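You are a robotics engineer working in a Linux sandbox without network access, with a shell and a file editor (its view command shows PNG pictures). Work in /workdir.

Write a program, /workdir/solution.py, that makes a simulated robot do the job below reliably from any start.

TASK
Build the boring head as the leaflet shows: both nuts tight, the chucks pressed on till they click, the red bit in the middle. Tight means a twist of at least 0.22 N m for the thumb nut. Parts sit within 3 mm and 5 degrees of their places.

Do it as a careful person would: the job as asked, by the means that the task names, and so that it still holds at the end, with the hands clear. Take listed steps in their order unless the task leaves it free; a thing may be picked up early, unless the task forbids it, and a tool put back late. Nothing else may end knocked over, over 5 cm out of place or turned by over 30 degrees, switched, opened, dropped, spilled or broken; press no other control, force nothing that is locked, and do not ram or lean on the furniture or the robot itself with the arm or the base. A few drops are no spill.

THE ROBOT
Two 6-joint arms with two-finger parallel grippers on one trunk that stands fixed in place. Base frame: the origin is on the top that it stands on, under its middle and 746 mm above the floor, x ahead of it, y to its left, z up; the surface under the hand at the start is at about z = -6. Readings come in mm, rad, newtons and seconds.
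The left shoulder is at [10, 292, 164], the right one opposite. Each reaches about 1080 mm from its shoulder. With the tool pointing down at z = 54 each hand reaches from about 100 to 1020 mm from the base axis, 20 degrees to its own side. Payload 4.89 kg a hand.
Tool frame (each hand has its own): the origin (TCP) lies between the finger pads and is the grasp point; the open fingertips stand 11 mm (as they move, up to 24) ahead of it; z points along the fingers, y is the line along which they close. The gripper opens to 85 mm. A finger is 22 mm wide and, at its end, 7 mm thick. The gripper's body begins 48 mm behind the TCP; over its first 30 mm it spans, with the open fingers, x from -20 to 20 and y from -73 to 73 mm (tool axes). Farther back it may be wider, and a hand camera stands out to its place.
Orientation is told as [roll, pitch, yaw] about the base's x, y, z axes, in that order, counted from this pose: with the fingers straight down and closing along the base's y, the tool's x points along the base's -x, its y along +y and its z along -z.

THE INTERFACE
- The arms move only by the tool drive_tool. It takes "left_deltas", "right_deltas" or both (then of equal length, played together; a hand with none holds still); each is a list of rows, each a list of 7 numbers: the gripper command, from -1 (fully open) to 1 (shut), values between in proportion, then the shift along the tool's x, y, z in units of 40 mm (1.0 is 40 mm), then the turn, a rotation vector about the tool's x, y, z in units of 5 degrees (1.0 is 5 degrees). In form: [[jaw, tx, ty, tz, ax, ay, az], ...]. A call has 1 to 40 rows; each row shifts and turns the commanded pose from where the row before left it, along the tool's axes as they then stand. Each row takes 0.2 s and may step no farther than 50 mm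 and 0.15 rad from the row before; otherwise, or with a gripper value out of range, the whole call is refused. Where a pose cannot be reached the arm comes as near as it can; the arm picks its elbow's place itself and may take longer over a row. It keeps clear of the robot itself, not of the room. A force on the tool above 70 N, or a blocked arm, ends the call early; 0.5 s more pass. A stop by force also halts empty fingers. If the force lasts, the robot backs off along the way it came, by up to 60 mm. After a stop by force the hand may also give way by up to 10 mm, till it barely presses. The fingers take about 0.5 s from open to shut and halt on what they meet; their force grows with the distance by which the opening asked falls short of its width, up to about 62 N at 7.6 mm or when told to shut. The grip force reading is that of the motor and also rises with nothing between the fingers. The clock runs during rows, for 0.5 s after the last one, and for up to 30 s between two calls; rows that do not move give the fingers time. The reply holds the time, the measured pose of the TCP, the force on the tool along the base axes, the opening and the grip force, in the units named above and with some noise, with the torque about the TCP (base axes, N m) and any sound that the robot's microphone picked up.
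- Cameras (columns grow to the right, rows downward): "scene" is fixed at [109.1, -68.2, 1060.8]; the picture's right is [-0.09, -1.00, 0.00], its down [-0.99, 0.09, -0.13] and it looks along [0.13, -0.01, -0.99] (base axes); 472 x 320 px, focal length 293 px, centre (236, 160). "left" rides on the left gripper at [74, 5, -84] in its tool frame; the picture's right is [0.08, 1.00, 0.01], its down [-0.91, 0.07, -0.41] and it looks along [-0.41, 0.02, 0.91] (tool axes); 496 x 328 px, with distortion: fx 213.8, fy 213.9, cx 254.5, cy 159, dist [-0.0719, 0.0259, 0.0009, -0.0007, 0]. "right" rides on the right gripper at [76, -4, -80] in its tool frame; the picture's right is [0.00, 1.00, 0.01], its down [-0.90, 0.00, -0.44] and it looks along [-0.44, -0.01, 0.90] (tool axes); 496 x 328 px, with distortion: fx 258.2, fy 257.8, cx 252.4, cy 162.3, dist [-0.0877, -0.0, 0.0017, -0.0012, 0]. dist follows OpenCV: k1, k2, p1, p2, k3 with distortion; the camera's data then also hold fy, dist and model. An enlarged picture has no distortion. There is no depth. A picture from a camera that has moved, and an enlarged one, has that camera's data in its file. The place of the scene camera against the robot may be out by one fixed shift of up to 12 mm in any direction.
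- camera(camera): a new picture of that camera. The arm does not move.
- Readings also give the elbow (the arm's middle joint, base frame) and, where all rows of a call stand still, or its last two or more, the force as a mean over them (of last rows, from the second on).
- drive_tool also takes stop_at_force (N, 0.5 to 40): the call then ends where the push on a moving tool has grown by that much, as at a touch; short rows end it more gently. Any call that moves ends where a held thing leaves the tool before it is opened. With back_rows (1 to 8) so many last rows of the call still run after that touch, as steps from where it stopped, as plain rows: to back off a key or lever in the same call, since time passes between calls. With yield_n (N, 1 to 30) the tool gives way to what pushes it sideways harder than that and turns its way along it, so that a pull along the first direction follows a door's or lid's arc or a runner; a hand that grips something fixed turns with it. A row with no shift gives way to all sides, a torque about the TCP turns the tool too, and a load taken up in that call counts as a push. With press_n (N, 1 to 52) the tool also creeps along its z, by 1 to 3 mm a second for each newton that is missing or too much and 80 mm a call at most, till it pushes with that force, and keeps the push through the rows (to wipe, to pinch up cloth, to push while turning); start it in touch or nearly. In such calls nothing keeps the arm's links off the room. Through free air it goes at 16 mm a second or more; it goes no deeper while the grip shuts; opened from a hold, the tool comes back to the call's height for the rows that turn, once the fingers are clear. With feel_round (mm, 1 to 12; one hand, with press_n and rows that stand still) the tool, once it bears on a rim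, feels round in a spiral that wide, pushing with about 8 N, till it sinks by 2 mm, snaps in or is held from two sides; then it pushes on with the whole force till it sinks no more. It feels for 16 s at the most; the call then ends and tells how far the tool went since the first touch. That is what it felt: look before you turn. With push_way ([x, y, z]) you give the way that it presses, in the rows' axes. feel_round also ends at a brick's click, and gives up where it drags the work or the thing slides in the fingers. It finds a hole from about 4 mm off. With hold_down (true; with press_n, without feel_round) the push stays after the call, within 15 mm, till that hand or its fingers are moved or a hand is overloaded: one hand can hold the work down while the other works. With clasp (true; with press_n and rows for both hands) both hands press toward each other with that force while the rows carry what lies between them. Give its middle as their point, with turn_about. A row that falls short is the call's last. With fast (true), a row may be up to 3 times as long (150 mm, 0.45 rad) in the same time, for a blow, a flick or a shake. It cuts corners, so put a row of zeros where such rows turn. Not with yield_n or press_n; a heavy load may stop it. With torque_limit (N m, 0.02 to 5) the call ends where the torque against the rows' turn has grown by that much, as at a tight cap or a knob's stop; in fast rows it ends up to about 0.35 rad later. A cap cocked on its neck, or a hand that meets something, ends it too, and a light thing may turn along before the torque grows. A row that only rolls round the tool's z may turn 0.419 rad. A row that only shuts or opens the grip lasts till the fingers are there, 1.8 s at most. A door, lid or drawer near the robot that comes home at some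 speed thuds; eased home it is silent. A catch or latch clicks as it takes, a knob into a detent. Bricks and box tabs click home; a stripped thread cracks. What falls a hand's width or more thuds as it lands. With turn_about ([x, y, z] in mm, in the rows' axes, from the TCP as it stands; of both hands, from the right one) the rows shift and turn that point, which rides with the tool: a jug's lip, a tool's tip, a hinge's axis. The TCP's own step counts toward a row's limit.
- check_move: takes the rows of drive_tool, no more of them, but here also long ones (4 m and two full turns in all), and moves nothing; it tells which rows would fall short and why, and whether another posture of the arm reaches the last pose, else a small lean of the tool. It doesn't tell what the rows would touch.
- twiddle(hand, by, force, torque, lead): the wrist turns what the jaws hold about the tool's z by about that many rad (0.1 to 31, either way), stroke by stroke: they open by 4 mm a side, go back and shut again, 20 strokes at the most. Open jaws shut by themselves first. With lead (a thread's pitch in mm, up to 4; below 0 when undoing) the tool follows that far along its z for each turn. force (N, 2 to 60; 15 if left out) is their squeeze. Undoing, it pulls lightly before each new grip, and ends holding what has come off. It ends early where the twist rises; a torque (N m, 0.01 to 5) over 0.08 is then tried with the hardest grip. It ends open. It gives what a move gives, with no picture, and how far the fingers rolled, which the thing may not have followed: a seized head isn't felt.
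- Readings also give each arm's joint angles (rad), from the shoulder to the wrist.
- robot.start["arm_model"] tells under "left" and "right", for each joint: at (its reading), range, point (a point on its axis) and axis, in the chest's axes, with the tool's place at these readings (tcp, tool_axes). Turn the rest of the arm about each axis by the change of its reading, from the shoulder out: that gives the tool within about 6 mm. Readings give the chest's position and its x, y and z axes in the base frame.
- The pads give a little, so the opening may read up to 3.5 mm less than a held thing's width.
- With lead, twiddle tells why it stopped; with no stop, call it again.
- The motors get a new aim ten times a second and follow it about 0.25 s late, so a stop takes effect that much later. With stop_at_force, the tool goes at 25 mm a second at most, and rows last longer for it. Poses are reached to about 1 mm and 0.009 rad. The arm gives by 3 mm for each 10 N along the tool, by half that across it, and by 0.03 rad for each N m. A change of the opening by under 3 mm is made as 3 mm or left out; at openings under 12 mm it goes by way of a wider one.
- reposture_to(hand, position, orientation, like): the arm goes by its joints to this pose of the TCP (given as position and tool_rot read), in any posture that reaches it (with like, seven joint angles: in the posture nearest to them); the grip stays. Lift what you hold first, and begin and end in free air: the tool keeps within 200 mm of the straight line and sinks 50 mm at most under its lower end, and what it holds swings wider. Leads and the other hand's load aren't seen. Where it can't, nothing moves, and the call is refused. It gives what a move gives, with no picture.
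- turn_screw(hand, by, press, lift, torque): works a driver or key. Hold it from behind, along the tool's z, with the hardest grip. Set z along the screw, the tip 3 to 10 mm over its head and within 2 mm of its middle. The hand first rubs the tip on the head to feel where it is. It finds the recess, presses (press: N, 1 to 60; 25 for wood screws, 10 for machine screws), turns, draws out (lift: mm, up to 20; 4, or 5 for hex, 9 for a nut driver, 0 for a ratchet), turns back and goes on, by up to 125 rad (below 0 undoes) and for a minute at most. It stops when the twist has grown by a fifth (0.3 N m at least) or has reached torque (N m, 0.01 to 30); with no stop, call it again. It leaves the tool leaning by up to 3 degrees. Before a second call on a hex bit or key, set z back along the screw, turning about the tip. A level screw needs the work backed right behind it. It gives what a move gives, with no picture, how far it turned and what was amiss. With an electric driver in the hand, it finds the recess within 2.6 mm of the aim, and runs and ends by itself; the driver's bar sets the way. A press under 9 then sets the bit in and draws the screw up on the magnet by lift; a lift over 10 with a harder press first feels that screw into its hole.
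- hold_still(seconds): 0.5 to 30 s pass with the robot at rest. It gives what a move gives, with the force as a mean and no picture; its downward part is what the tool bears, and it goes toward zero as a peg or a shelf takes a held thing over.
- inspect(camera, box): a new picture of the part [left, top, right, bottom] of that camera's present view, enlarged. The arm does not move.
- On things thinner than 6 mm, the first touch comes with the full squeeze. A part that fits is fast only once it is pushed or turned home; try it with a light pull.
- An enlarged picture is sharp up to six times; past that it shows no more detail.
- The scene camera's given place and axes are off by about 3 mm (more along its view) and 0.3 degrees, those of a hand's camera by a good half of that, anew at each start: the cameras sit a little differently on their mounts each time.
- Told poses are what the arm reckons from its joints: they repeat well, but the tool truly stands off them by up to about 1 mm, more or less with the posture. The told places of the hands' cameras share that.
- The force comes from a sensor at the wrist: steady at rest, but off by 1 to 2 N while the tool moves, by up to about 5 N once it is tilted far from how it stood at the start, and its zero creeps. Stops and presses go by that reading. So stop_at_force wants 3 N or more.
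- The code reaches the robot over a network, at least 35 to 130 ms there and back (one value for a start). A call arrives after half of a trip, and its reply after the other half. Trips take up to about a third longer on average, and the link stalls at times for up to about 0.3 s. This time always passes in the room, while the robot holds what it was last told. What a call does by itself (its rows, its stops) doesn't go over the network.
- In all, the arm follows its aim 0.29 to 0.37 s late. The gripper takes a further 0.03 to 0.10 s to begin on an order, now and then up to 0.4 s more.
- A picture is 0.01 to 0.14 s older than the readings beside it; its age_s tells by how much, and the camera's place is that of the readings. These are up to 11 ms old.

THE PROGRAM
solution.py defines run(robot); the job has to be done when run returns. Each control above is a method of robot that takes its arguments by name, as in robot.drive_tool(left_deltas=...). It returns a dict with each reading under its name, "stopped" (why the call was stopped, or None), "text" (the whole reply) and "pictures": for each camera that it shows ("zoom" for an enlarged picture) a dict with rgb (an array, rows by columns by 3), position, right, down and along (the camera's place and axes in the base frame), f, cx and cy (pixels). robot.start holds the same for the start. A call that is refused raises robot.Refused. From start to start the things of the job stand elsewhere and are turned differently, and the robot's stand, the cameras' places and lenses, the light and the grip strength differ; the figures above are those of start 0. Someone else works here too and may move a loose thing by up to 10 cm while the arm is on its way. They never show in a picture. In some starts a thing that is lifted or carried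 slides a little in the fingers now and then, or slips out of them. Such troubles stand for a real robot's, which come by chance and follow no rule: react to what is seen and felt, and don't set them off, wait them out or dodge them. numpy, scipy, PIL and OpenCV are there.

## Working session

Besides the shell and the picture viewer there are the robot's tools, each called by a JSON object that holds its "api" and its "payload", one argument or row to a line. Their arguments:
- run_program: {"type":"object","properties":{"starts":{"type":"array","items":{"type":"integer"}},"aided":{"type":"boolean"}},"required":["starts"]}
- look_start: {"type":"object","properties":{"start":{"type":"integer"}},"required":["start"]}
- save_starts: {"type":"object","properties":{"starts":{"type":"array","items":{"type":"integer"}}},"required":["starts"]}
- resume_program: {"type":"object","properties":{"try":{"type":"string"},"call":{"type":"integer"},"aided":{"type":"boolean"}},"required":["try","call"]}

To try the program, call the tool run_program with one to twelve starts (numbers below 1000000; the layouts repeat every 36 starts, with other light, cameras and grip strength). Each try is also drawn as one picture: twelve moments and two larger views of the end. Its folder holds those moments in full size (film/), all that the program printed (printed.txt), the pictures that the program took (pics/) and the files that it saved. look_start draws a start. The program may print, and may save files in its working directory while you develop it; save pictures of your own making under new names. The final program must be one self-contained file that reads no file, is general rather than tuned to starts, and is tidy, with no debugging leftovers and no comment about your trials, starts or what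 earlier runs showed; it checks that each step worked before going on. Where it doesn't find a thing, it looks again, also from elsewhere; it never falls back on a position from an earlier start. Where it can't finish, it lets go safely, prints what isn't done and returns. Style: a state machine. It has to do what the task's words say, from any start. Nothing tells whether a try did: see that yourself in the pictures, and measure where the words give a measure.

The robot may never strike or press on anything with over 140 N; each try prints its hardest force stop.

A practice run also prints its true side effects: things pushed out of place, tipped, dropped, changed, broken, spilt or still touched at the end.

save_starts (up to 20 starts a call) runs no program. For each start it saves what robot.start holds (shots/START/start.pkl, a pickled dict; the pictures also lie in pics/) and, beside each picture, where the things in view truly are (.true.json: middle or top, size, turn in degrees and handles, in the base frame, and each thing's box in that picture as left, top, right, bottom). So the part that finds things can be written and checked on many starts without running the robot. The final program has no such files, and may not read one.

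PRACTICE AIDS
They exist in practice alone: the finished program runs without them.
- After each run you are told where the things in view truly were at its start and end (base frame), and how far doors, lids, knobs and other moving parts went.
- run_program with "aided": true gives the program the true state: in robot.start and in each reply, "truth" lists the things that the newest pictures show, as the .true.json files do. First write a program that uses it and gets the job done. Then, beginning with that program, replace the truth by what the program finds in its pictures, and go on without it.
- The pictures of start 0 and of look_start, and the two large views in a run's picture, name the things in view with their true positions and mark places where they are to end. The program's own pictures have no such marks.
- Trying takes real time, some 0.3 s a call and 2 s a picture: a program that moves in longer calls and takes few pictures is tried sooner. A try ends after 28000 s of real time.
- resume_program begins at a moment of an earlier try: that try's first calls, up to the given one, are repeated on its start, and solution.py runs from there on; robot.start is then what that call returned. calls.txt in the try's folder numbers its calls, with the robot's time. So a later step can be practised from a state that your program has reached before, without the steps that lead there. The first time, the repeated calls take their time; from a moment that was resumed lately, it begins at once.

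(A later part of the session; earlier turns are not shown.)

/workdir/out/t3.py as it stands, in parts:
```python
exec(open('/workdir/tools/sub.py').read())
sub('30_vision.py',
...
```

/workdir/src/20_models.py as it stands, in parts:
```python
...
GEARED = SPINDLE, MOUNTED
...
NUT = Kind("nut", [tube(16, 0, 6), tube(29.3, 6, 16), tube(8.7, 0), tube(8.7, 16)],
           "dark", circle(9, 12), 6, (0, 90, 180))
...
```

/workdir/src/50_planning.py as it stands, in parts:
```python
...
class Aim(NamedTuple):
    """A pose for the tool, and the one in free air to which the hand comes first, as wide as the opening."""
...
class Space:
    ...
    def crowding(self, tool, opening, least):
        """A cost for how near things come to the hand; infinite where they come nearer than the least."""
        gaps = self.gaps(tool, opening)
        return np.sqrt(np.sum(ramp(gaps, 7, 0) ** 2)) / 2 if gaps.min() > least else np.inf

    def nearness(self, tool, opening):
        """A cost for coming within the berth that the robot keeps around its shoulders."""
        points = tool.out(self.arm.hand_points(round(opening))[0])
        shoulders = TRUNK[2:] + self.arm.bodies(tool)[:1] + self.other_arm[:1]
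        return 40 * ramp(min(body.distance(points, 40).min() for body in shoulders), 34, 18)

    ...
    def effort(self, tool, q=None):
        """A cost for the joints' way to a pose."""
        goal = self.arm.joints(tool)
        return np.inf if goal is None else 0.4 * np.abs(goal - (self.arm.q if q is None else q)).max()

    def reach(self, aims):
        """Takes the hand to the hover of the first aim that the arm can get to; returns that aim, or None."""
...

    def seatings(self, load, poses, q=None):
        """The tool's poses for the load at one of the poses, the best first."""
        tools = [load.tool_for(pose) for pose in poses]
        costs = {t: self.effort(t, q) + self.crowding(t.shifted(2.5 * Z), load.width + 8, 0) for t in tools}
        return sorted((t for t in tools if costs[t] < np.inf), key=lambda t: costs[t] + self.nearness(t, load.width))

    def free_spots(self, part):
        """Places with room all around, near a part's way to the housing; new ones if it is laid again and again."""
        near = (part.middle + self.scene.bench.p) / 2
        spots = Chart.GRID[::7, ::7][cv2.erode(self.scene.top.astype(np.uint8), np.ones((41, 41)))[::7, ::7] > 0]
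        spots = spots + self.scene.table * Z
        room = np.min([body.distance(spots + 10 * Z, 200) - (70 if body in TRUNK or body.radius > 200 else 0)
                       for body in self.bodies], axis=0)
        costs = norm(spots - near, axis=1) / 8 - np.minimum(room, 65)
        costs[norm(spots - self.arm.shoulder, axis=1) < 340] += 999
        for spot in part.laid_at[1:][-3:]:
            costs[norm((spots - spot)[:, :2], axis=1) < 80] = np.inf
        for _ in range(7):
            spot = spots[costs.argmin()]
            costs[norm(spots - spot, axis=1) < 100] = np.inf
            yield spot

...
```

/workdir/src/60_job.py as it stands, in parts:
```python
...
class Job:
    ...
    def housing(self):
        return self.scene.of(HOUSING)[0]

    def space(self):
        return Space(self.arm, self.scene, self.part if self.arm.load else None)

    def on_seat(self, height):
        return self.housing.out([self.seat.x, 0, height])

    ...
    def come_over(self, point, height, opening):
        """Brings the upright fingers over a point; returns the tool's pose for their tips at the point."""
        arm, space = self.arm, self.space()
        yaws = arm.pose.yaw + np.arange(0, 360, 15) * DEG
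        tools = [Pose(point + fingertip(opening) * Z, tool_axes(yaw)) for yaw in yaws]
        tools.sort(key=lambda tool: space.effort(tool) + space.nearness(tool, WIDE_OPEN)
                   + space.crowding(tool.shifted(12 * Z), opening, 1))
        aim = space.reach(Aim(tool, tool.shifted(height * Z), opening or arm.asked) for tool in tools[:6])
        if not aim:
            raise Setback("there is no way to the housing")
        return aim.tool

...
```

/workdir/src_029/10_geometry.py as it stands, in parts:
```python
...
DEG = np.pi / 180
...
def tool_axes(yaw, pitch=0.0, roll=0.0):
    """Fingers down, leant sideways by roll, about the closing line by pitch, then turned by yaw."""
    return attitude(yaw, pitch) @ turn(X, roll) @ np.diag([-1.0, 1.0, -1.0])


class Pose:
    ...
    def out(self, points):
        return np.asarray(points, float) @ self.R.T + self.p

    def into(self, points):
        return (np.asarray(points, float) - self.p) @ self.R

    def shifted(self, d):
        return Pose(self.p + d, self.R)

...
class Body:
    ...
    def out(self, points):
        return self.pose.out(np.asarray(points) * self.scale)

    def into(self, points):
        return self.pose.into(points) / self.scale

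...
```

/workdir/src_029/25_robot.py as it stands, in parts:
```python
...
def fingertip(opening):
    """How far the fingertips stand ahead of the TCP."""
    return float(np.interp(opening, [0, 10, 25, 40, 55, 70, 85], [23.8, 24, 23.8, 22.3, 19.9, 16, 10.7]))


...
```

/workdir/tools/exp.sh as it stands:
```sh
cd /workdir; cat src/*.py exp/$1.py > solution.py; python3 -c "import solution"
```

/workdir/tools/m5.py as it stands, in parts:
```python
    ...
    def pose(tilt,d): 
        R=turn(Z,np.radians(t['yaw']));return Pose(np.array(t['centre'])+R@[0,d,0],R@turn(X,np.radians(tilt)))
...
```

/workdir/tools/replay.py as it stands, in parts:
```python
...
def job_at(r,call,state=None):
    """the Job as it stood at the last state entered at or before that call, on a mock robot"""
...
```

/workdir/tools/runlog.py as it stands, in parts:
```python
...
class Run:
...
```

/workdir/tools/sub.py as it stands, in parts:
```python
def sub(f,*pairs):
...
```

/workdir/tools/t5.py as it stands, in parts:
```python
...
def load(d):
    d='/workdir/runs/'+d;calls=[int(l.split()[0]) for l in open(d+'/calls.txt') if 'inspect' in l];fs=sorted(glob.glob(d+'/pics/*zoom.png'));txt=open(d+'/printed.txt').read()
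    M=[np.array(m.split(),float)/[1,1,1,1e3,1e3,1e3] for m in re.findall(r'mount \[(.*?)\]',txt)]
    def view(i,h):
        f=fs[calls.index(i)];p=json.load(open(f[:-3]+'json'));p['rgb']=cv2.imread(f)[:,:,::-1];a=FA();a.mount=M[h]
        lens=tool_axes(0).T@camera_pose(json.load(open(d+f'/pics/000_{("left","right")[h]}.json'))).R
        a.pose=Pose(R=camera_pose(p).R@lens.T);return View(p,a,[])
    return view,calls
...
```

{"api": "run_program", "payload": {
  "starts": [72,73,74,75,76,77,78,79,80,107],
  "aided": true
}}

```text
start 72: the program ran to its end; ended at 91 s after 65 calls; force stops 0; side effects: none; picture: runs/031_start72/film.png
truly, at the start (base frame, mm): ball bearing middle [461.0, 129.0, -1.0], turned -87.0 degrees; geared spindle middle [256.0, 110.0, 24.0], turned 139.0 degrees; ball bearing middle [353.0, -212.0, -1.0], turned 156.0 degrees; geared spindle middle [388.0, -1.0, 24.0], turned -2.0 degrees; ball bearing middle [383.0, 301.0, -1.0], turned -122.0 degrees; geared spindle middle [437.0, -196.0, 24.0], turned 36.0 degrees; gear cover middle [490.0, -6.0, 8.0], turned 77.0 degrees; quick chuck middle [143.0, -160.0, 3.0], turned -123.0 degrees; quick chuck middle [180.0, -86.0, 3.0], turned -108.0 degrees; quick chuck middle [359.0, -312.0, 3.0], turned -71.0 degrees; thumb nut middle [190.0, 21.0, 1.0], turned -137.0 degrees; thumb nut middle [217.0, -252.0, 1.0], turned -1.0 degrees; head leaflet middle [625.0, -177.0, 137.0], turned -99.0 degrees
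truly, at the end (base frame, mm): ball bearing middle [461.0, 129.0, -1.0], turned -87.0 degrees; geared spindle middle [256.0, 110.0, 24.0], turned 139.0 degrees; ball bearing middle [353.0, -212.0, -1.0], turned 156.0 degrees; geared spindle middle [388.0, -1.0, 24.0], turned -2.0 degrees; ball bearing middle [383.0, 301.0, -1.0], turned -122.0 degrees; geared spindle middle [437.0, -196.0, 24.0], turned 36.0 degrees; black dowel bit middle [280.0, -379.0, 31.0], turned -100.0 degrees; red dowel bit middle [274.0, -417.0, 31.0], turned -100.0 degrees; black dowel bit middle [267.0, -454.0, 31.0], turned -100.0 degrees; gear cover middle [490.0, -6.0, 8.0], turned 77.0 degrees; thick washer middle [297.0, -291.0, 21.0], turned -100.0 degrees; thick washer middle [289.0, -333.0, 21.0], turned -100.0 degrees; quick chuck middle [143.0, -160.0, 3.0], turned -123.0 degrees; quick chuck middle [180.0, -86.0, 3.0], turned -108.0 degrees; quick chuck middle [359.0, -312.0, 3.0], turned -71.0 degrees; thumb nut middle [190.0, 21.0, 1.0], turned -137.0 degrees

start 73: the program ran to its end; ended at 90 s after 65 calls; force stops 0; side effects: none; picture: runs/031_start73/film.png
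truly, at the start (base frame, mm): ball bearing middle [415.0, -121.0, 4.0], turned -107.0 degrees; geared spindle middle [153.0, 254.0, 31.0], turned 16.0 degrees; ball bearing middle [106.0, 295.0, 4.0], turned 0.0 degrees; geared spindle middle [330.0, 277.0, 27.0], turned -176.0 degrees; ball bearing middle [259.0, 457.0, 4.0], turned 41.0 degrees; geared spindle middle [187.0, -34.0, 31.0], turned -25.0 degrees; black dowel bit middle [369.0, -263.0, 39.0], turned -79.0 degrees; red dowel bit middle [386.0, -348.0, 39.0], turned -79.0 degrees; black dowel bit middle [378.0, -305.0, 39.0], turned -79.0 degrees; gear cover middle [394.0, 44.0, 14.0], turned 82.0 degrees; thick washer middle [353.0, -167.0, 28.0], turned -72.0 degrees; thick washer middle [359.0, -210.0, 29.0], turned -79.0 degrees; quick chuck middle [274.0, -233.0, 8.0], turned 82.0 degrees; quick chuck middle [175.0, -275.0, 8.0], turned -150.0 degrees; quick chuck middle [510.0, -218.0, 8.0], turned -142.0 degrees; thumb nut middle [140.0, 189.0, 6.0], turned -156.0 degrees
truly, at the end (base frame, mm): ball bearing middle [415.0, -121.0, 4.0], turned -107.0 degrees; geared spindle middle [153.0, 254.0, 31.0], turned 16.0 degrees; ball bearing middle [106.0, 295.0, 4.0], turned 0.0 degrees; geared spindle middle [330.0, 277.0, 27.0], turned -176.0 degrees; ball bearing middle [259.0, 457.0, 4.0], turned 41.0 degrees; geared spindle middle [187.0, -34.0, 31.0], turned -25.0 degrees; black dowel bit middle [369.0, -263.0, 39.0], turned -79.0 degrees; red dowel bit middle [386.0, -348.0, 39.0], turned -79.0 degrees; black dowel bit middle [378.0, -305.0, 39.0], turned -79.0 degrees; gear cover middle [394.0, 44.0, 14.0], turned 82.0 degrees; thick washer middle [353.0, -167.0, 28.0], turned -72.0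 degrees; thick washer middle [359.0, -210.0, 29.0], turned -79.0 degrees; quick chuck middle [274.0, -233.0, 8.0], turned 82.0 degrees; quick chuck middle [175.0, -275.0, 8.0], turned -150.0 degrees; quick chuck middle [510.0, -218.0, 8.0], turned -142.0 degrees; thumb nut middle [140.0, 189.0, 6.0], turned -156.0 degrees

start 74: the program ran to its end; ended at 86 s after 64 calls; force stops 0; side effects: none; picture: runs/031_start74/film.png
truly, at the start (base frame, mm): ball bearing middle [225.0, 50.0, -2.0], turned 20.0 degrees; geared spindle middle [492.0, 395.0, 22.0], turned 82.0 degrees; ball bearing middle [416.0, -88.0, -2.0], turned -43.0 degrees; geared spindle middle [110.0, 131.0, 22.0], turned 152.0 degrees; ball bearing middle [417.0, 413.0, -2.0], turned 137.0 degrees; geared spindle middle [125.0, 201.0, 22.0], turned -87.0 degrees; black dowel bit middle [317.0, -267.0, 29.0], turned -99.0 degrees; red dowel bit middle [305.0, -341.0, 29.0], turned -99.0 degrees; black dowel bit middle [311.0, -304.0, 29.0], turned -99.0 degrees; gear cover middle [523.0, 152.0, 7.0], turned 59.0 degrees; thick washer middle [332.0, -178.0, 20.0], turned -99.0 degrees; thick washer middle [325.0, -220.0, 20.0], turned -99.0 degrees; quick chuck middle [230.0, 196.0, 2.0], turned 167.0 degrees; quick chuck middle [398.0, 47.0, 2.0], turned -6.0 degrees; quick chuck middle [490.0, -152.0, 2.0], turned -67.0 degrees; thumb nut middle [245.0, 273.0, 0.0], turned -67.0 degrees
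truly, at the end (base frame, mm): ball bearing middle [225.0, 50.0, -2.0], turned 20.0 degrees; geared spindle middle [492.0, 395.0, 22.0], turned 82.0 degrees; ball bearing middle [416.0, -88.0, -2.0], turned -43.0 degrees; geared spindle middle [110.0, 131.0, 22.0], turned 152.0 degrees; ball bearing middle [417.0, 413.0, -2.0], turned 137.0 degrees; geared spindle middle [125.0, 201.0, 22.0], turned -87.0 degrees; black dowel bit middle [317.0, -267.0, 29.0], turned -99.0 degrees; red dowel bit middle [305.0, -341.0, 29.0], turned -99.0 degrees; black dowel bit middle [311.0, -304.0, 29.0], turned -99.0 degrees; gear cover middle [523.0, 152.0, 7.0], turned 59.0 degrees; thick washer middle [332.0, -178.0, 20.0], turned -99.0 degrees; thick washer middle [325.0, -220.0, 20.0], turned -99.0 degrees; quick chuck middle [230.0, 196.0, 2.0], turned 167.0 degrees; quick chuck middle [398.0, 47.0, 2.0], turned -6.0 degrees; quick chuck middle [490.0, -152.0, 2.0], turned -67.0 degrees; thumb nut middle [245.0, 273.0, 0.0], turned -67.0 degrees

start 75: the program ran to its end; ended at 84 s after 64 calls; force stops 0; side effects: none; picture: runs/031_start75/film.png
truly, at the start (base frame, mm): ball bearing middle [119.0, -40.0, 1.0], turned 82.0 degrees; geared spindle middle [119.0, 140.0, 25.0], turned -59.0 degrees; ball bearing middle [495.0, 78.0, 1.0], turned -82.0 degrees; geared spindle middle [511.0, 203.0, 25.0], turned -1.0 degrees; ball bearing middle [192.0, 102.0, 1.0], turned 140.0 degrees; geared spindle middle [200.0, 162.0, 25.0], turned -16.0 degrees; gear cover middle [443.0, -168.0, 10.0], turned -116.0 degrees; thick washer middle [353.0, -190.0, 23.0], turned -97.0 degrees; thick washer middle [348.0, -229.0, 23.0], turned -95.0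 degrees; quick chuck middle [208.0, -157.0, 5.0], turned 143.0 degrees; quick chuck middle [273.0, -139.0, 5.0], turned 131.0 degrees; quick chuck middle [380.0, -508.0, 5.0], turned 167.0 degrees; thumb nut middle [121.0, 57.0, 3.0], turned 129.0 degrees; thumb nut middle [196.0, -63.0, 3.0], turned 147.0 degrees; head leaflet middle [642.0, -62.0, 138.0], turned -93.0 degrees
truly, at the end (base frame, mm): ball bearing middle [119.0, -40.0, 1.0], turned 82.0 degrees; geared spindle middle [119.0, 140.0, 25.0], turned -59.0 degrees; ball bearing middle [495.0, 78.0, 1.0], turned -82.0 degrees; geared spindle middle [511.0, 203.0, 25.0], turned -1.0 degrees; ball bearing middle [192.0, 102.0, 1.0], turned 140.0 degrees; geared spindle middle [200.0, 162.0, 25.0], turned -16.0 degrees; black dowel bit middle [336.0, -352.0, 33.0], turned -95.0 degrees; red dowel bit middle [340.0, -314.0, 33.0], turned -95.0 degrees; black dowel bit middle [343.0, -276.0, 33.0], turned -95.0 degrees; gear cover middle [443.0, -168.0, 10.0], turned -116.0 degrees; thick washer middle [353.0, -190.0, 23.0], turned -97.0 degrees; thick washer middle [348.0, -229.0, 23.0], turned -95.0 degrees; quick chuck middle [208.0, -157.0, 5.0], turned 143.0 degrees; quick chuck middle [273.0, -139.0, 5.0], turned 131.0 degrees; quick chuck middle [380.0, -508.0, 5.0], turned 167.0 degrees; thumb nut middle [121.0, 57.0, 3.0], turned 129.0 degrees

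start 76: the program ran to its end; ended at 101 s after 65 calls; force stops 0; side effects: none; picture: runs/031_start76/film.png
truly, at the start (base frame, mm): ball bearing middle [401.0, -195.0, -2.0], turned -74.0 degrees; geared spindle middle [121.0, 125.0, 25.0], turned -98.0 degrees; ball bearing middle [158.0, 218.0, -2.0], turned -35.0 degrees; geared spindle middle [41.0, 195.0, 25.0], turned 24.0 degrees; ball bearing middle [415.0, 212.0, -2.0], turned -156.0 degrees; geared spindle middle [363.0, 125.0, 25.0], turned 39.0 degrees; black dowel bit middle [301.0, -428.0, 33.0], turned -87.0 degrees; red dowel bit middle [296.0, -344.0, 33.0], turned -87.0 degrees; black dowel bit middle [298.0, -386.0, 33.0], turned -87.0 degrees; gear cover middle [380.0, -25.0, 7.0], turned 96.0 degrees; thick washer middle [290.0, -243.0, 22.0], turned -87.0 degrees; thick washer middle [293.0, -309.0, 15.0], turned -81.0 degrees; quick chuck middle [115.0, -177.0, 2.0], turned 18.0 degrees; quick chuck middle [138.0, -51.0, 2.0], turned -11.0 degrees; quick chuck middle [383.0, -345.0, 2.0], turned -176.0 degrees; thumb nut middle [387.0, -283.0, 0.0], turned -170.0 degrees
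truly, at the end (base frame, mm): ball bearing middle [401.0, -195.0, -2.0], turned -74.0 degrees; geared spindle middle [121.0, 125.0, 25.0], turned -98.0 degrees; ball bearing middle [158.0, 218.0, -2.0], turned -35.0 degrees; geared spindle middle [41.0, 195.0, 25.0], turned 24.0 degrees; ball bearing middle [415.0, 212.0, -2.0], turned -156.0 degrees; geared spindle middle [363.0, 125.0, 25.0], turned 39.0 degrees; black dowel bit middle [301.0, -428.0, 33.0], turned -87.0 degrees; red dowel bit middle [296.0, -344.0, 33.0], turned -87.0 degrees; black dowel bit middle [298.0, -386.0, 33.0], turned -87.0 degrees; gear cover middle [380.0, -25.0, 7.0], turned 96.0 degrees; thick washer middle [290.0, -243.0, 22.0], turned -87.0 degrees; thick washer middle [293.0, -309.0, 15.0], turned -81.0 degrees; quick chuck middle [115.0, -177.0, 2.0], turned 18.0 degrees; quick chuck middle [138.0, -51.0, 2.0], turned -11.0 degrees; quick chuck middle [383.0, -345.0, 2.0], turned -176.0 degrees; thumb nut middle [387.0, -283.0, 0.0], turned -170.0 degrees

start 77: the program ran to its end; ended at 92 s after 65 calls; force stops 0; side effects: none; picture: runs/031_start77/film.png
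truly, at the start (base frame, mm): geared spindle middle [214.0, 252.0, 26.0], turned -94.0 degrees; ball bearing middle [97.0, -155.0, -1.0], turned -129.0 degrees; geared spindle middle [159.0, 157.0, 26.0], turned -138.0 degrees; ball bearing middle [98.0, -45.0, -1.0], turned -96.0 degrees; geared spindle middle [445.0, 164.0, 26.0], turned 29.0 degrees; gear cover middle [443.0, -80.0, 8.0], turned 136.0 degrees; thick washer middle [330.0, -216.0, 24.0], turned -91.0 degrees; thick washer middle [328.0, -268.0, 23.0], turned -89.0 degrees; quick chuck middle [412.0, -265.0, 3.0], turned -50.0 degrees; quick chuck middle [186.0, -267.0, 3.0], turned 160.0 degrees; quick chuck middle [265.0, -334.0, 3.0], turned 62.0 degrees; thumb nut middle [186.0, 47.0, 1.0], turned 66.0 degrees; thumb nut middle [168.0, -154.0, 1.0], turned 134.0 degrees; head leaflet middle [659.0, -15.0, 121.0], turned -93.0 degrees
truly, at the end (base frame, mm): ball bearing middle [103.0, 289.0, -1.0], turned 72.0 degrees; geared spindle middle [214.0, 252.0, 26.0], turned -94.0 degrees; ball bearing middle [97.0, -155.0, -1.0], turned -129.0 degrees; geared spindle middle [159.0, 157.0, 26.0], turned -138.0 degrees; ball bearing middle [98.0, -45.0, -1.0], turned -96.0 degrees; geared spindle middle [445.0, 164.0, 26.0], turned 29.0 degrees; black dowel bit middle [323.0, -317.0, 34.0], turned -93.0 degrees; red dowel bit middle [318.0, -403.0, 34.0], turned -93.0 degrees; black dowel bit middle [321.0, -360.0, 34.0], turned -93.0 degrees; gear cover middle [443.0, -80.0, 8.0], turned 136.0 degrees; thick washer middle [330.0, -216.0, 24.0], turned -91.0 degrees; thick washer middle [328.0, -268.0, 23.0], turned -89.0 degrees; quick chuck middle [412.0, -265.0, 3.0], turned -50.0 degrees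; quick chuck middle [186.0, -267.0, 3.0], turned 160.0 degrees; quick chuck middle [265.0, -334.0, 3.0], turned 62.0 degrees; thumb nut middle [186.0, 47.0, 1.0], turned 66.0 degrees

start 78: the program ran to its end; ended at 82 s after 65 calls; force stops 0; side effects: none; picture: runs/031_start78/film.png
truly, at the start (base frame, mm): ball bearing middle [189.0, 147.0, 5.0], turned 13.0 degrees; geared spindle middle [204.0, 270.0, 30.0], turned -144.0 degrees; ball bearing middle [89.0, -36.0, 5.0], turned -71.0 degrees; geared spindle middle [421.0, 209.0, 30.0], turned 154.0 degrees; geared spindle middle [34.0, 184.0, 30.0], turned 101.0 degrees; black dowel bit middle [271.0, -247.0, 38.0], turned -96.0 degrees; red dowel bit middle [264.0, -324.0, 38.0], turned -96.0 degrees; black dowel bit middle [268.0, -285.0, 38.0], turned -96.0 degrees; gear cover middle [386.0, 13.0, 14.0], turned -94.0 degrees; thick washer middle [285.0, -153.0, 28.0], turned -96.0 degrees; thick washer middle [276.0, -198.0, 28.0], turned -96.0 degrees; quick chuck middle [442.0, 317.0, 9.0], turned -110.0 degrees; quick chuck middle [31.0, 120.0, 9.0], turned 117.0 degrees; quick chuck middle [155.0, -233.0, 9.0], turned 2.0 degrees; thumb nut middle [149.0, 77.0, 7.0], turned -171.0 degrees; thumb nut middle [230.0, -126.0, 7.0], turned -34.0 degrees
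truly, at the end (base frame, mm): ball bearing middle [189.0, 147.0, 5.0], turned 13.0 degrees; geared spindle middle [204.0, 270.0, 30.0], turned -144.0 degrees; ball bearing middle [89.0, -36.0, 5.0], turned -71.0 degrees; geared spindle middle [421.0, 209.0, 30.0], turned 154.0 degrees; ball bearing middle [84.0, 277.0, 5.0], turned 148.0 degrees; geared spindle middle [34.0, 184.0, 30.0], turned 101.0 degrees; black dowel bit middle [271.0, -247.0, 38.0], turned -96.0 degrees; red dowel bit middle [264.0, -324.0, 38.0], turned -96.0 degrees; black dowel bit middle [268.0, -285.0, 38.0], turned -96.0 degrees; gear cover middle [386.0, 13.0, 14.0], turned -94.0 degrees; thick washer middle [285.0, -153.0, 28.0], turned -96.0 degrees; thick washer middle [276.0, -198.0, 28.0], turned -96.0 degrees; quick chuck middle [442.0, 317.0, 9.0], turned -110.0 degrees; quick chuck middle [31.0, 120.0, 9.0], turned 117.0 degrees; quick chuck middle [155.0, -233.0, 9.0], turned 2.0 degrees; thumb nut middle [149.0, 77.0, 7.0], turned -171.0 degrees

start 79: the program ran to its end; ended at 92 s after 65 calls; force stops 0; side effects: none; picture: runs/031_start79/film.png
truly, at the start (base frame, mm): ball bearing middle [337.0, 229.0, 2.0], turned 47.0 degrees; geared spindle middle [389.0, 185.0, 28.0], turned 3.0 degrees; ball bearing middle [106.0, -232.0, 2.0], turned -100.0 degrees; geared spindle middle [175.0, 158.0, 28.0], turned 133.0 degrees; ball bearing middle [92.0, 100.0, 2.0], turned 156.0 degrees; gear cover middle [418.0, -111.0, 11.0], turned -77.0 degrees; quick chuck middle [127.0, -123.0, 6.0], turned 107.0 degrees; quick chuck middle [475.0, -255.0, 6.0], turned 49.0 degrees; quick chuck middle [291.0, -172.0, 6.0], turned -179.0 degrees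; thumb nut middle [365.0, 60.0, 4.0], turned -146.0 degrees; thumb nut middle [134.0, -14.0, 4.0], turned 173.0 degrees; head leaflet middle [615.0, 64.0, 132.0], turned -81.0 degrees
truly, at the end (base frame, mm): ball bearing middle [337.0, 229.0, 2.0], turned 47.0 degrees; geared spindle middle [389.0, 185.0, 28.0], turned 3.0 degrees; ball bearing middle [106.0, -232.0, 2.0], turned -100.0 degrees; geared spindle middle [175.0, 158.0, 28.0], turned 133.0 degrees; ball bearing middle [92.0, 100.0, 2.0], turned 156.0 degrees; geared spindle middle [237.0, 449.0, 28.0], turned 99.0 degrees; black dowel bit middle [369.0, -291.0, 36.0], turned -81.0 degrees; red dowel bit middle [382.0, -374.0, 36.0], turned -81.0 degrees; black dowel bit middle [376.0, -332.0, 36.0], turned -81.0 degrees; gear cover middle [418.0, -111.0, 11.0], turned -77.0 degrees; thick washer middle [353.0, -193.0, 26.0], turned -81.0 degrees; thick washer middle [360.0, -239.0, 26.0], turned -81.0 degrees; quick chuck middle [127.0, -123.0, 6.0], turned 107.0 degrees; quick chuck middle [475.0, -255.0, 6.0], turned 49.0 degrees; quick chuck middle [291.0, -172.0, 6.0], turned -179.0 degrees; thumb nut middle [365.0, 60.0, 4.0], turned -146.0 degrees

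start 80: the program ran to its end; ended at 89 s after 65 calls; force stops 0; side effects: none; picture: runs/031_start80/film.png
truly, at the start (base frame, mm): ball bearing middle [400.0, -34.0, -2.0], turned 120.0 degrees; geared spindle middle [206.0, 300.0, 24.0], turned 4.0 degrees; ball bearing middle [220.0, 115.0, -2.0], turned -142.0 degrees; geared spindle middle [97.0, 146.0, 24.0], turned 17.0 degrees; ball bearing middle [201.0, 191.0, -2.0], turned 108.0 degrees; geared spindle middle [341.0, 51.0, 24.0], turned 67.0 degrees; black dowel bit middle [325.0, -254.0, 32.0], turned -93.0 degrees; red dowel bit middle [323.0, -295.0, 32.0], turned -93.0 degrees; black dowel bit middle [321.0, -336.0, 32.0], turned -93.0 degrees; gear cover middle [452.0, 178.0, 7.0], turned 83.0 degrees; thick washer middle [330.0, -161.0, 21.0], turned -92.0 degrees; thick washer middle [328.0, -202.0, 22.0], turned -93.0 degrees; quick chuck middle [144.0, -150.0, 2.0], turned 72.0 degrees; quick chuck middle [419.0, -259.0, 2.0], turned -47.0 degrees; quick chuck middle [168.0, 58.0, 2.0], turned -71.0 degrees; thumb nut middle [490.0, -59.0, 0.0], turned -33.0 degrees
truly, at the end (base frame, mm): ball bearing middle [400.0, -34.0, -2.0], turned 120.0 degrees; geared spindle middle [206.0, 300.0, 24.0], turned 4.0 degrees; ball bearing middle [220.0, 115.0, -2.0], turned -142.0 degrees; geared spindle middle [97.0, 146.0, 24.0], turned 17.0 degrees; ball bearing middle [201.0, 191.0, -2.0], turned 108.0 degrees; geared spindle middle [341.0, 51.0, 24.0], turned 67.0 degrees; black dowel bit middle [325.0, -254.0, 32.0], turned -93.0 degrees; red dowel bit middle [323.0, -295.0, 32.0], turned -93.0 degrees; black dowel bit middle [321.0, -336.0, 32.0], turned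 -93.0 degrees; gear cover middle [452.0, 178.0, 7.0], turned 83.0 degrees; thick washer middle [330.0, -161.0, 21.0], turned -92.0 degrees; thick washer middle [328.0, -202.0, 22.0], turned -93.0 degrees; quick chuck middle [144.0, -150.0, 2.0], turned 72.0 degrees; quick chuck middle [419.0, -259.0, 2.0], turned -47.0 degrees; quick chuck middle [168.0, 58.0, 2.0], turned -71.0 degrees; thumb nut middle [490.0, -59.0, 0.0], turned -33.0 degrees

start 107: the program ran to its end; ended at 89 s after 63 calls; force stops 0; side effects: none; picture: runs/031_start107/film.png
truly, at the start (base frame, mm): ball bearing middle [208.0, -18.0, -3.0], turned -124.0 degrees; geared spindle middle [475.0, 220.0, 21.0], turned 92.0 degrees; geared spindle middle [72.0, -66.0, 21.0], turned -167.0 degrees; ball bearing middle [161.0, -157.0, -3.0], turned -27.0 degrees; geared spindle middle [203.0, 195.0, 21.0], turned 134.0 degrees; black dowel bit middle [295.0, -455.0, 29.0], turned -94.0 degrees; red dowel bit middle [292.0, -493.0, 29.0], turned -94.0 degrees; black dowel bit middle [290.0, -531.0, 29.0], turned -94.0 degrees; gear cover middle [394.0, -135.0, 6.0], turned 76.0 degrees; thick washer middle [301.0, -364.0, 19.0], turned -94.0 degrees; thick washer middle [298.0, -407.0, 19.0], turned -94.0 degrees; quick chuck middle [131.0, -230.0, 1.0], turned 37.0 degrees; quick chuck middle [232.0, -338.0, 1.0], turned 154.0 degrees; quick chuck middle [211.0, -408.0, 1.0], turned -111.0 degrees; thumb nut middle [373.0, 257.0, -1.0], turned 2.0 degrees; thumb nut middle [253.0, 115.0, -1.0], turned -149.0 degrees
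truly, at the end (base frame, mm): ball bearing middle [208.0, -18.0, -3.0], turned -124.0 degrees; geared spindle middle [475.0, 220.0, 21.0], turned 92.0 degrees; geared spindle middle [72.0, -66.0, 21.0], turned -167.0 degrees; ball bearing middle [161.0, -157.0, -3.0], turned -27.0 degrees; geared spindle middle [203.0, 195.0, 21.0], turned 134.0 degrees; black dowel bit middle [295.0, -455.0, 29.0], turned -94.0 degrees; black dowel bit middle [290.0, -531.0, 29.0], turned -94.0 degrees; gear cover middle [394.0, -135.0, 6.0], turned 76.0 degrees; thick washer middle [301.0, -364.0, 19.0], turned -94.0 degrees; thick washer middle [298.0, -407.0, 19.0], turned -94.0 degrees; quick chuck middle [131.0, -230.0, 1.0], turned 37.0 degrees; quick chuck middle [232.0, -338.0, 1.0], turned 154.0 degrees; quick chuck middle [211.0, -408.0, 1.0], turned -111.0 degrees; thumb nut middle [373.0, 257.0, -1.0], turned 2.0 degrees; thumb nut middle [253.0, 115.0, -1.0], turned -149.0 degrees; head leaflet middle [598.0, -111.0, 126.0], turned -96.0 degrees
```

```bash
cd /workdir && export OMP_NUM_THREADS=1 OPENBLAS_NUM_THREADS=1 && grep -v '^$' runs/031_start72/printed.txt | grep -v '\^\^' | tail -9 | cut -c1-150; python3 - <<'E'
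exec(open('/workdir/tools/sub.py').read())
sub('50_planning.py',
('    def seatings(','    def free_spots'),
'''    def handiest(self, tools, opening, height, q=None):
        """Those of the tool's poses at which there is room for the hand from some height on, the best first."""
        costs = {t: self.effort(t, q) + self.crowding(t.shifted(height * Z), opening, 0) for t in tools}
        return sorted((t for t in costs if costs[t] < np.inf), key=lambda t: costs[t] + self.nearness(t, opening))

    def seatings(self, load, poses, q=None):
        """The tool's poses for the load at one of the poses, the best first."""
        return self.handiest(map(load.tool_for, poses), load.width + 8, 2.5, q)

''')
sub('60_job.py',
('        tools.sort(key=lambda tool: space.effort','        aim = space.reach(Aim(tool, tool.shifted(height'),
'''        tools = space.handiest(tools, opening, 12)
''')
E
sh tools/build.sh; sed -n '/if __name__/,$p' tools/mock.py | head
```

```text
    shoulders = TRUNK[2:] + self.arm.bodies(tool)[:1] + self.other_arm[:1]
  File "solution.py", line 1121, in bodies
    links = self.links(self.joints(pose) if pose else self.q)
  File "solution.py", line 494, in links
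    aside, elbow, wrist, link = self.chain(q)
  File "solution.py", line 481, in chain
    ahead, aside = self.plane(q[0])
TypeError: 'NoneType' object is not subscriptable
END sim 91s real 197s cpu 30s
1981 solution.py
if __name__=='__main__':
  import os
  for s in map(int,sys.argv[1:]):
    st=pickle.load(open(f'shots/{s}/start.pkl','rb'));rb=Mock(st);j=Job(rb);sc=j.scene
    sc.table,sc.scale,_,th=pickle.load(open(f'out/scene{s}.pkl','rb'));KK={k.name:k for k in list(globals().values()) if isinstance(k,Kind)};print('==',s)
    for n,p,R,q in th: sc.things.append(Thing(KK[n],Pose(p,R),sc.scale));sc.things[-1].score=q
    truth=pickle.load(open(f'runs/011_start{s}/log.pkl','rb'))[1];T=[true_thing(t,sc.scale) for t in truth if t['name'] in NAMES]
    d=np.median([u.middle-t.middle for t in sc.things for u in T if u.kind is t.kind and norm(u.middle-t.middle)<12],axis=0);sc.table+=d[2]
    for t in sc.things:t.pose=t.pose.shifted(d)
    for u in T:
```

```bash
cd /workdir && export OMP_NUM_THREADS=1 OPENBLAS_NUM_THREADS=1 && cat > tools/smoke.py <<'E'
# replays FASTEN's approach in logged scenes on the mock robot
exec(open('/workdir/tools/replay.py').read())
for name in sys.argv[1:]:
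    r=Run(name);S=pickle.load(open(r.d+'/scenes.pkl','rb'));out=[]
    for e in S:
        if e[1]!='FASTEN': continue
        j=job_at(r,e[0],'FASTEN');j.arm=min(j.arms,key=lambda a:norm(a.pose.p-j.part.middle));p,s=j.part,j.seat;sp=j.space()
        if p.kind is NUT: pt,o=j.on_seat(j.housing.into(p.pose.p)[2]+7),41.3
        elif s.face: pt,o=j.on_seat(s.home+s.face),24*(p.kind in GEARED)
        else: continue
        out.append(len(sp.handiest([Pose(pt+fingertip(o)*Z,tool_axes(j.arm.pose.yaw+y*DEG)) for y in range(0,360,15)],o,12)));j.come_over(pt,24+40*(p.kind in GEARED),o)
    print(name,out)
E
python3 tools/smoke.py 027_start35 027_start33 027_start90 028_start72 028_start83; ls out/scene*.pkl | head -3; wc -l out/mc1.txt; tail -3 out/mc1.txt
```

```text
027_start35 [16, 23, 22, 22, 23, 23, 23, 22, 23, 23, 22]
027_start33 [23, 22, 23, 23, 23, 22, 23, 22, 23, 23, 23]
027_start90 [23, 23, 23, 22, 23, 22, 22, 23, 23, 22]
028_start72 [23, 23, 22, 22, 22, 22, 22, 22, 23, 23, 22]
028_start83 [22, 22, 22, 23, 22, 23, 23, 23, 22, 22, 23]
out/scene14.pkl
out/scene15.pkl
out/scene17.pkl
85 out/mc1.txt
R 027_start35 805 chuck 0 2 88.0 73.0 23.0 23 | 199.8 -83.41 -8.6 0.0 0.0 1.9033
R 027_start35 987 chuck 93 37 106.0 -39.0 16.0 10 | 304.93 -51.18 8.03 1.1616 1.3009 -1.1023
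R 027_start79 267 spindle 0 1 103.0 99.0 32.0 -8 | 154.06 67.8 -4.8 0.0 0.0 1.5837
```

```bash
cd /workdir && sh tools/exp.sh cover
```

```text
(no output)
```

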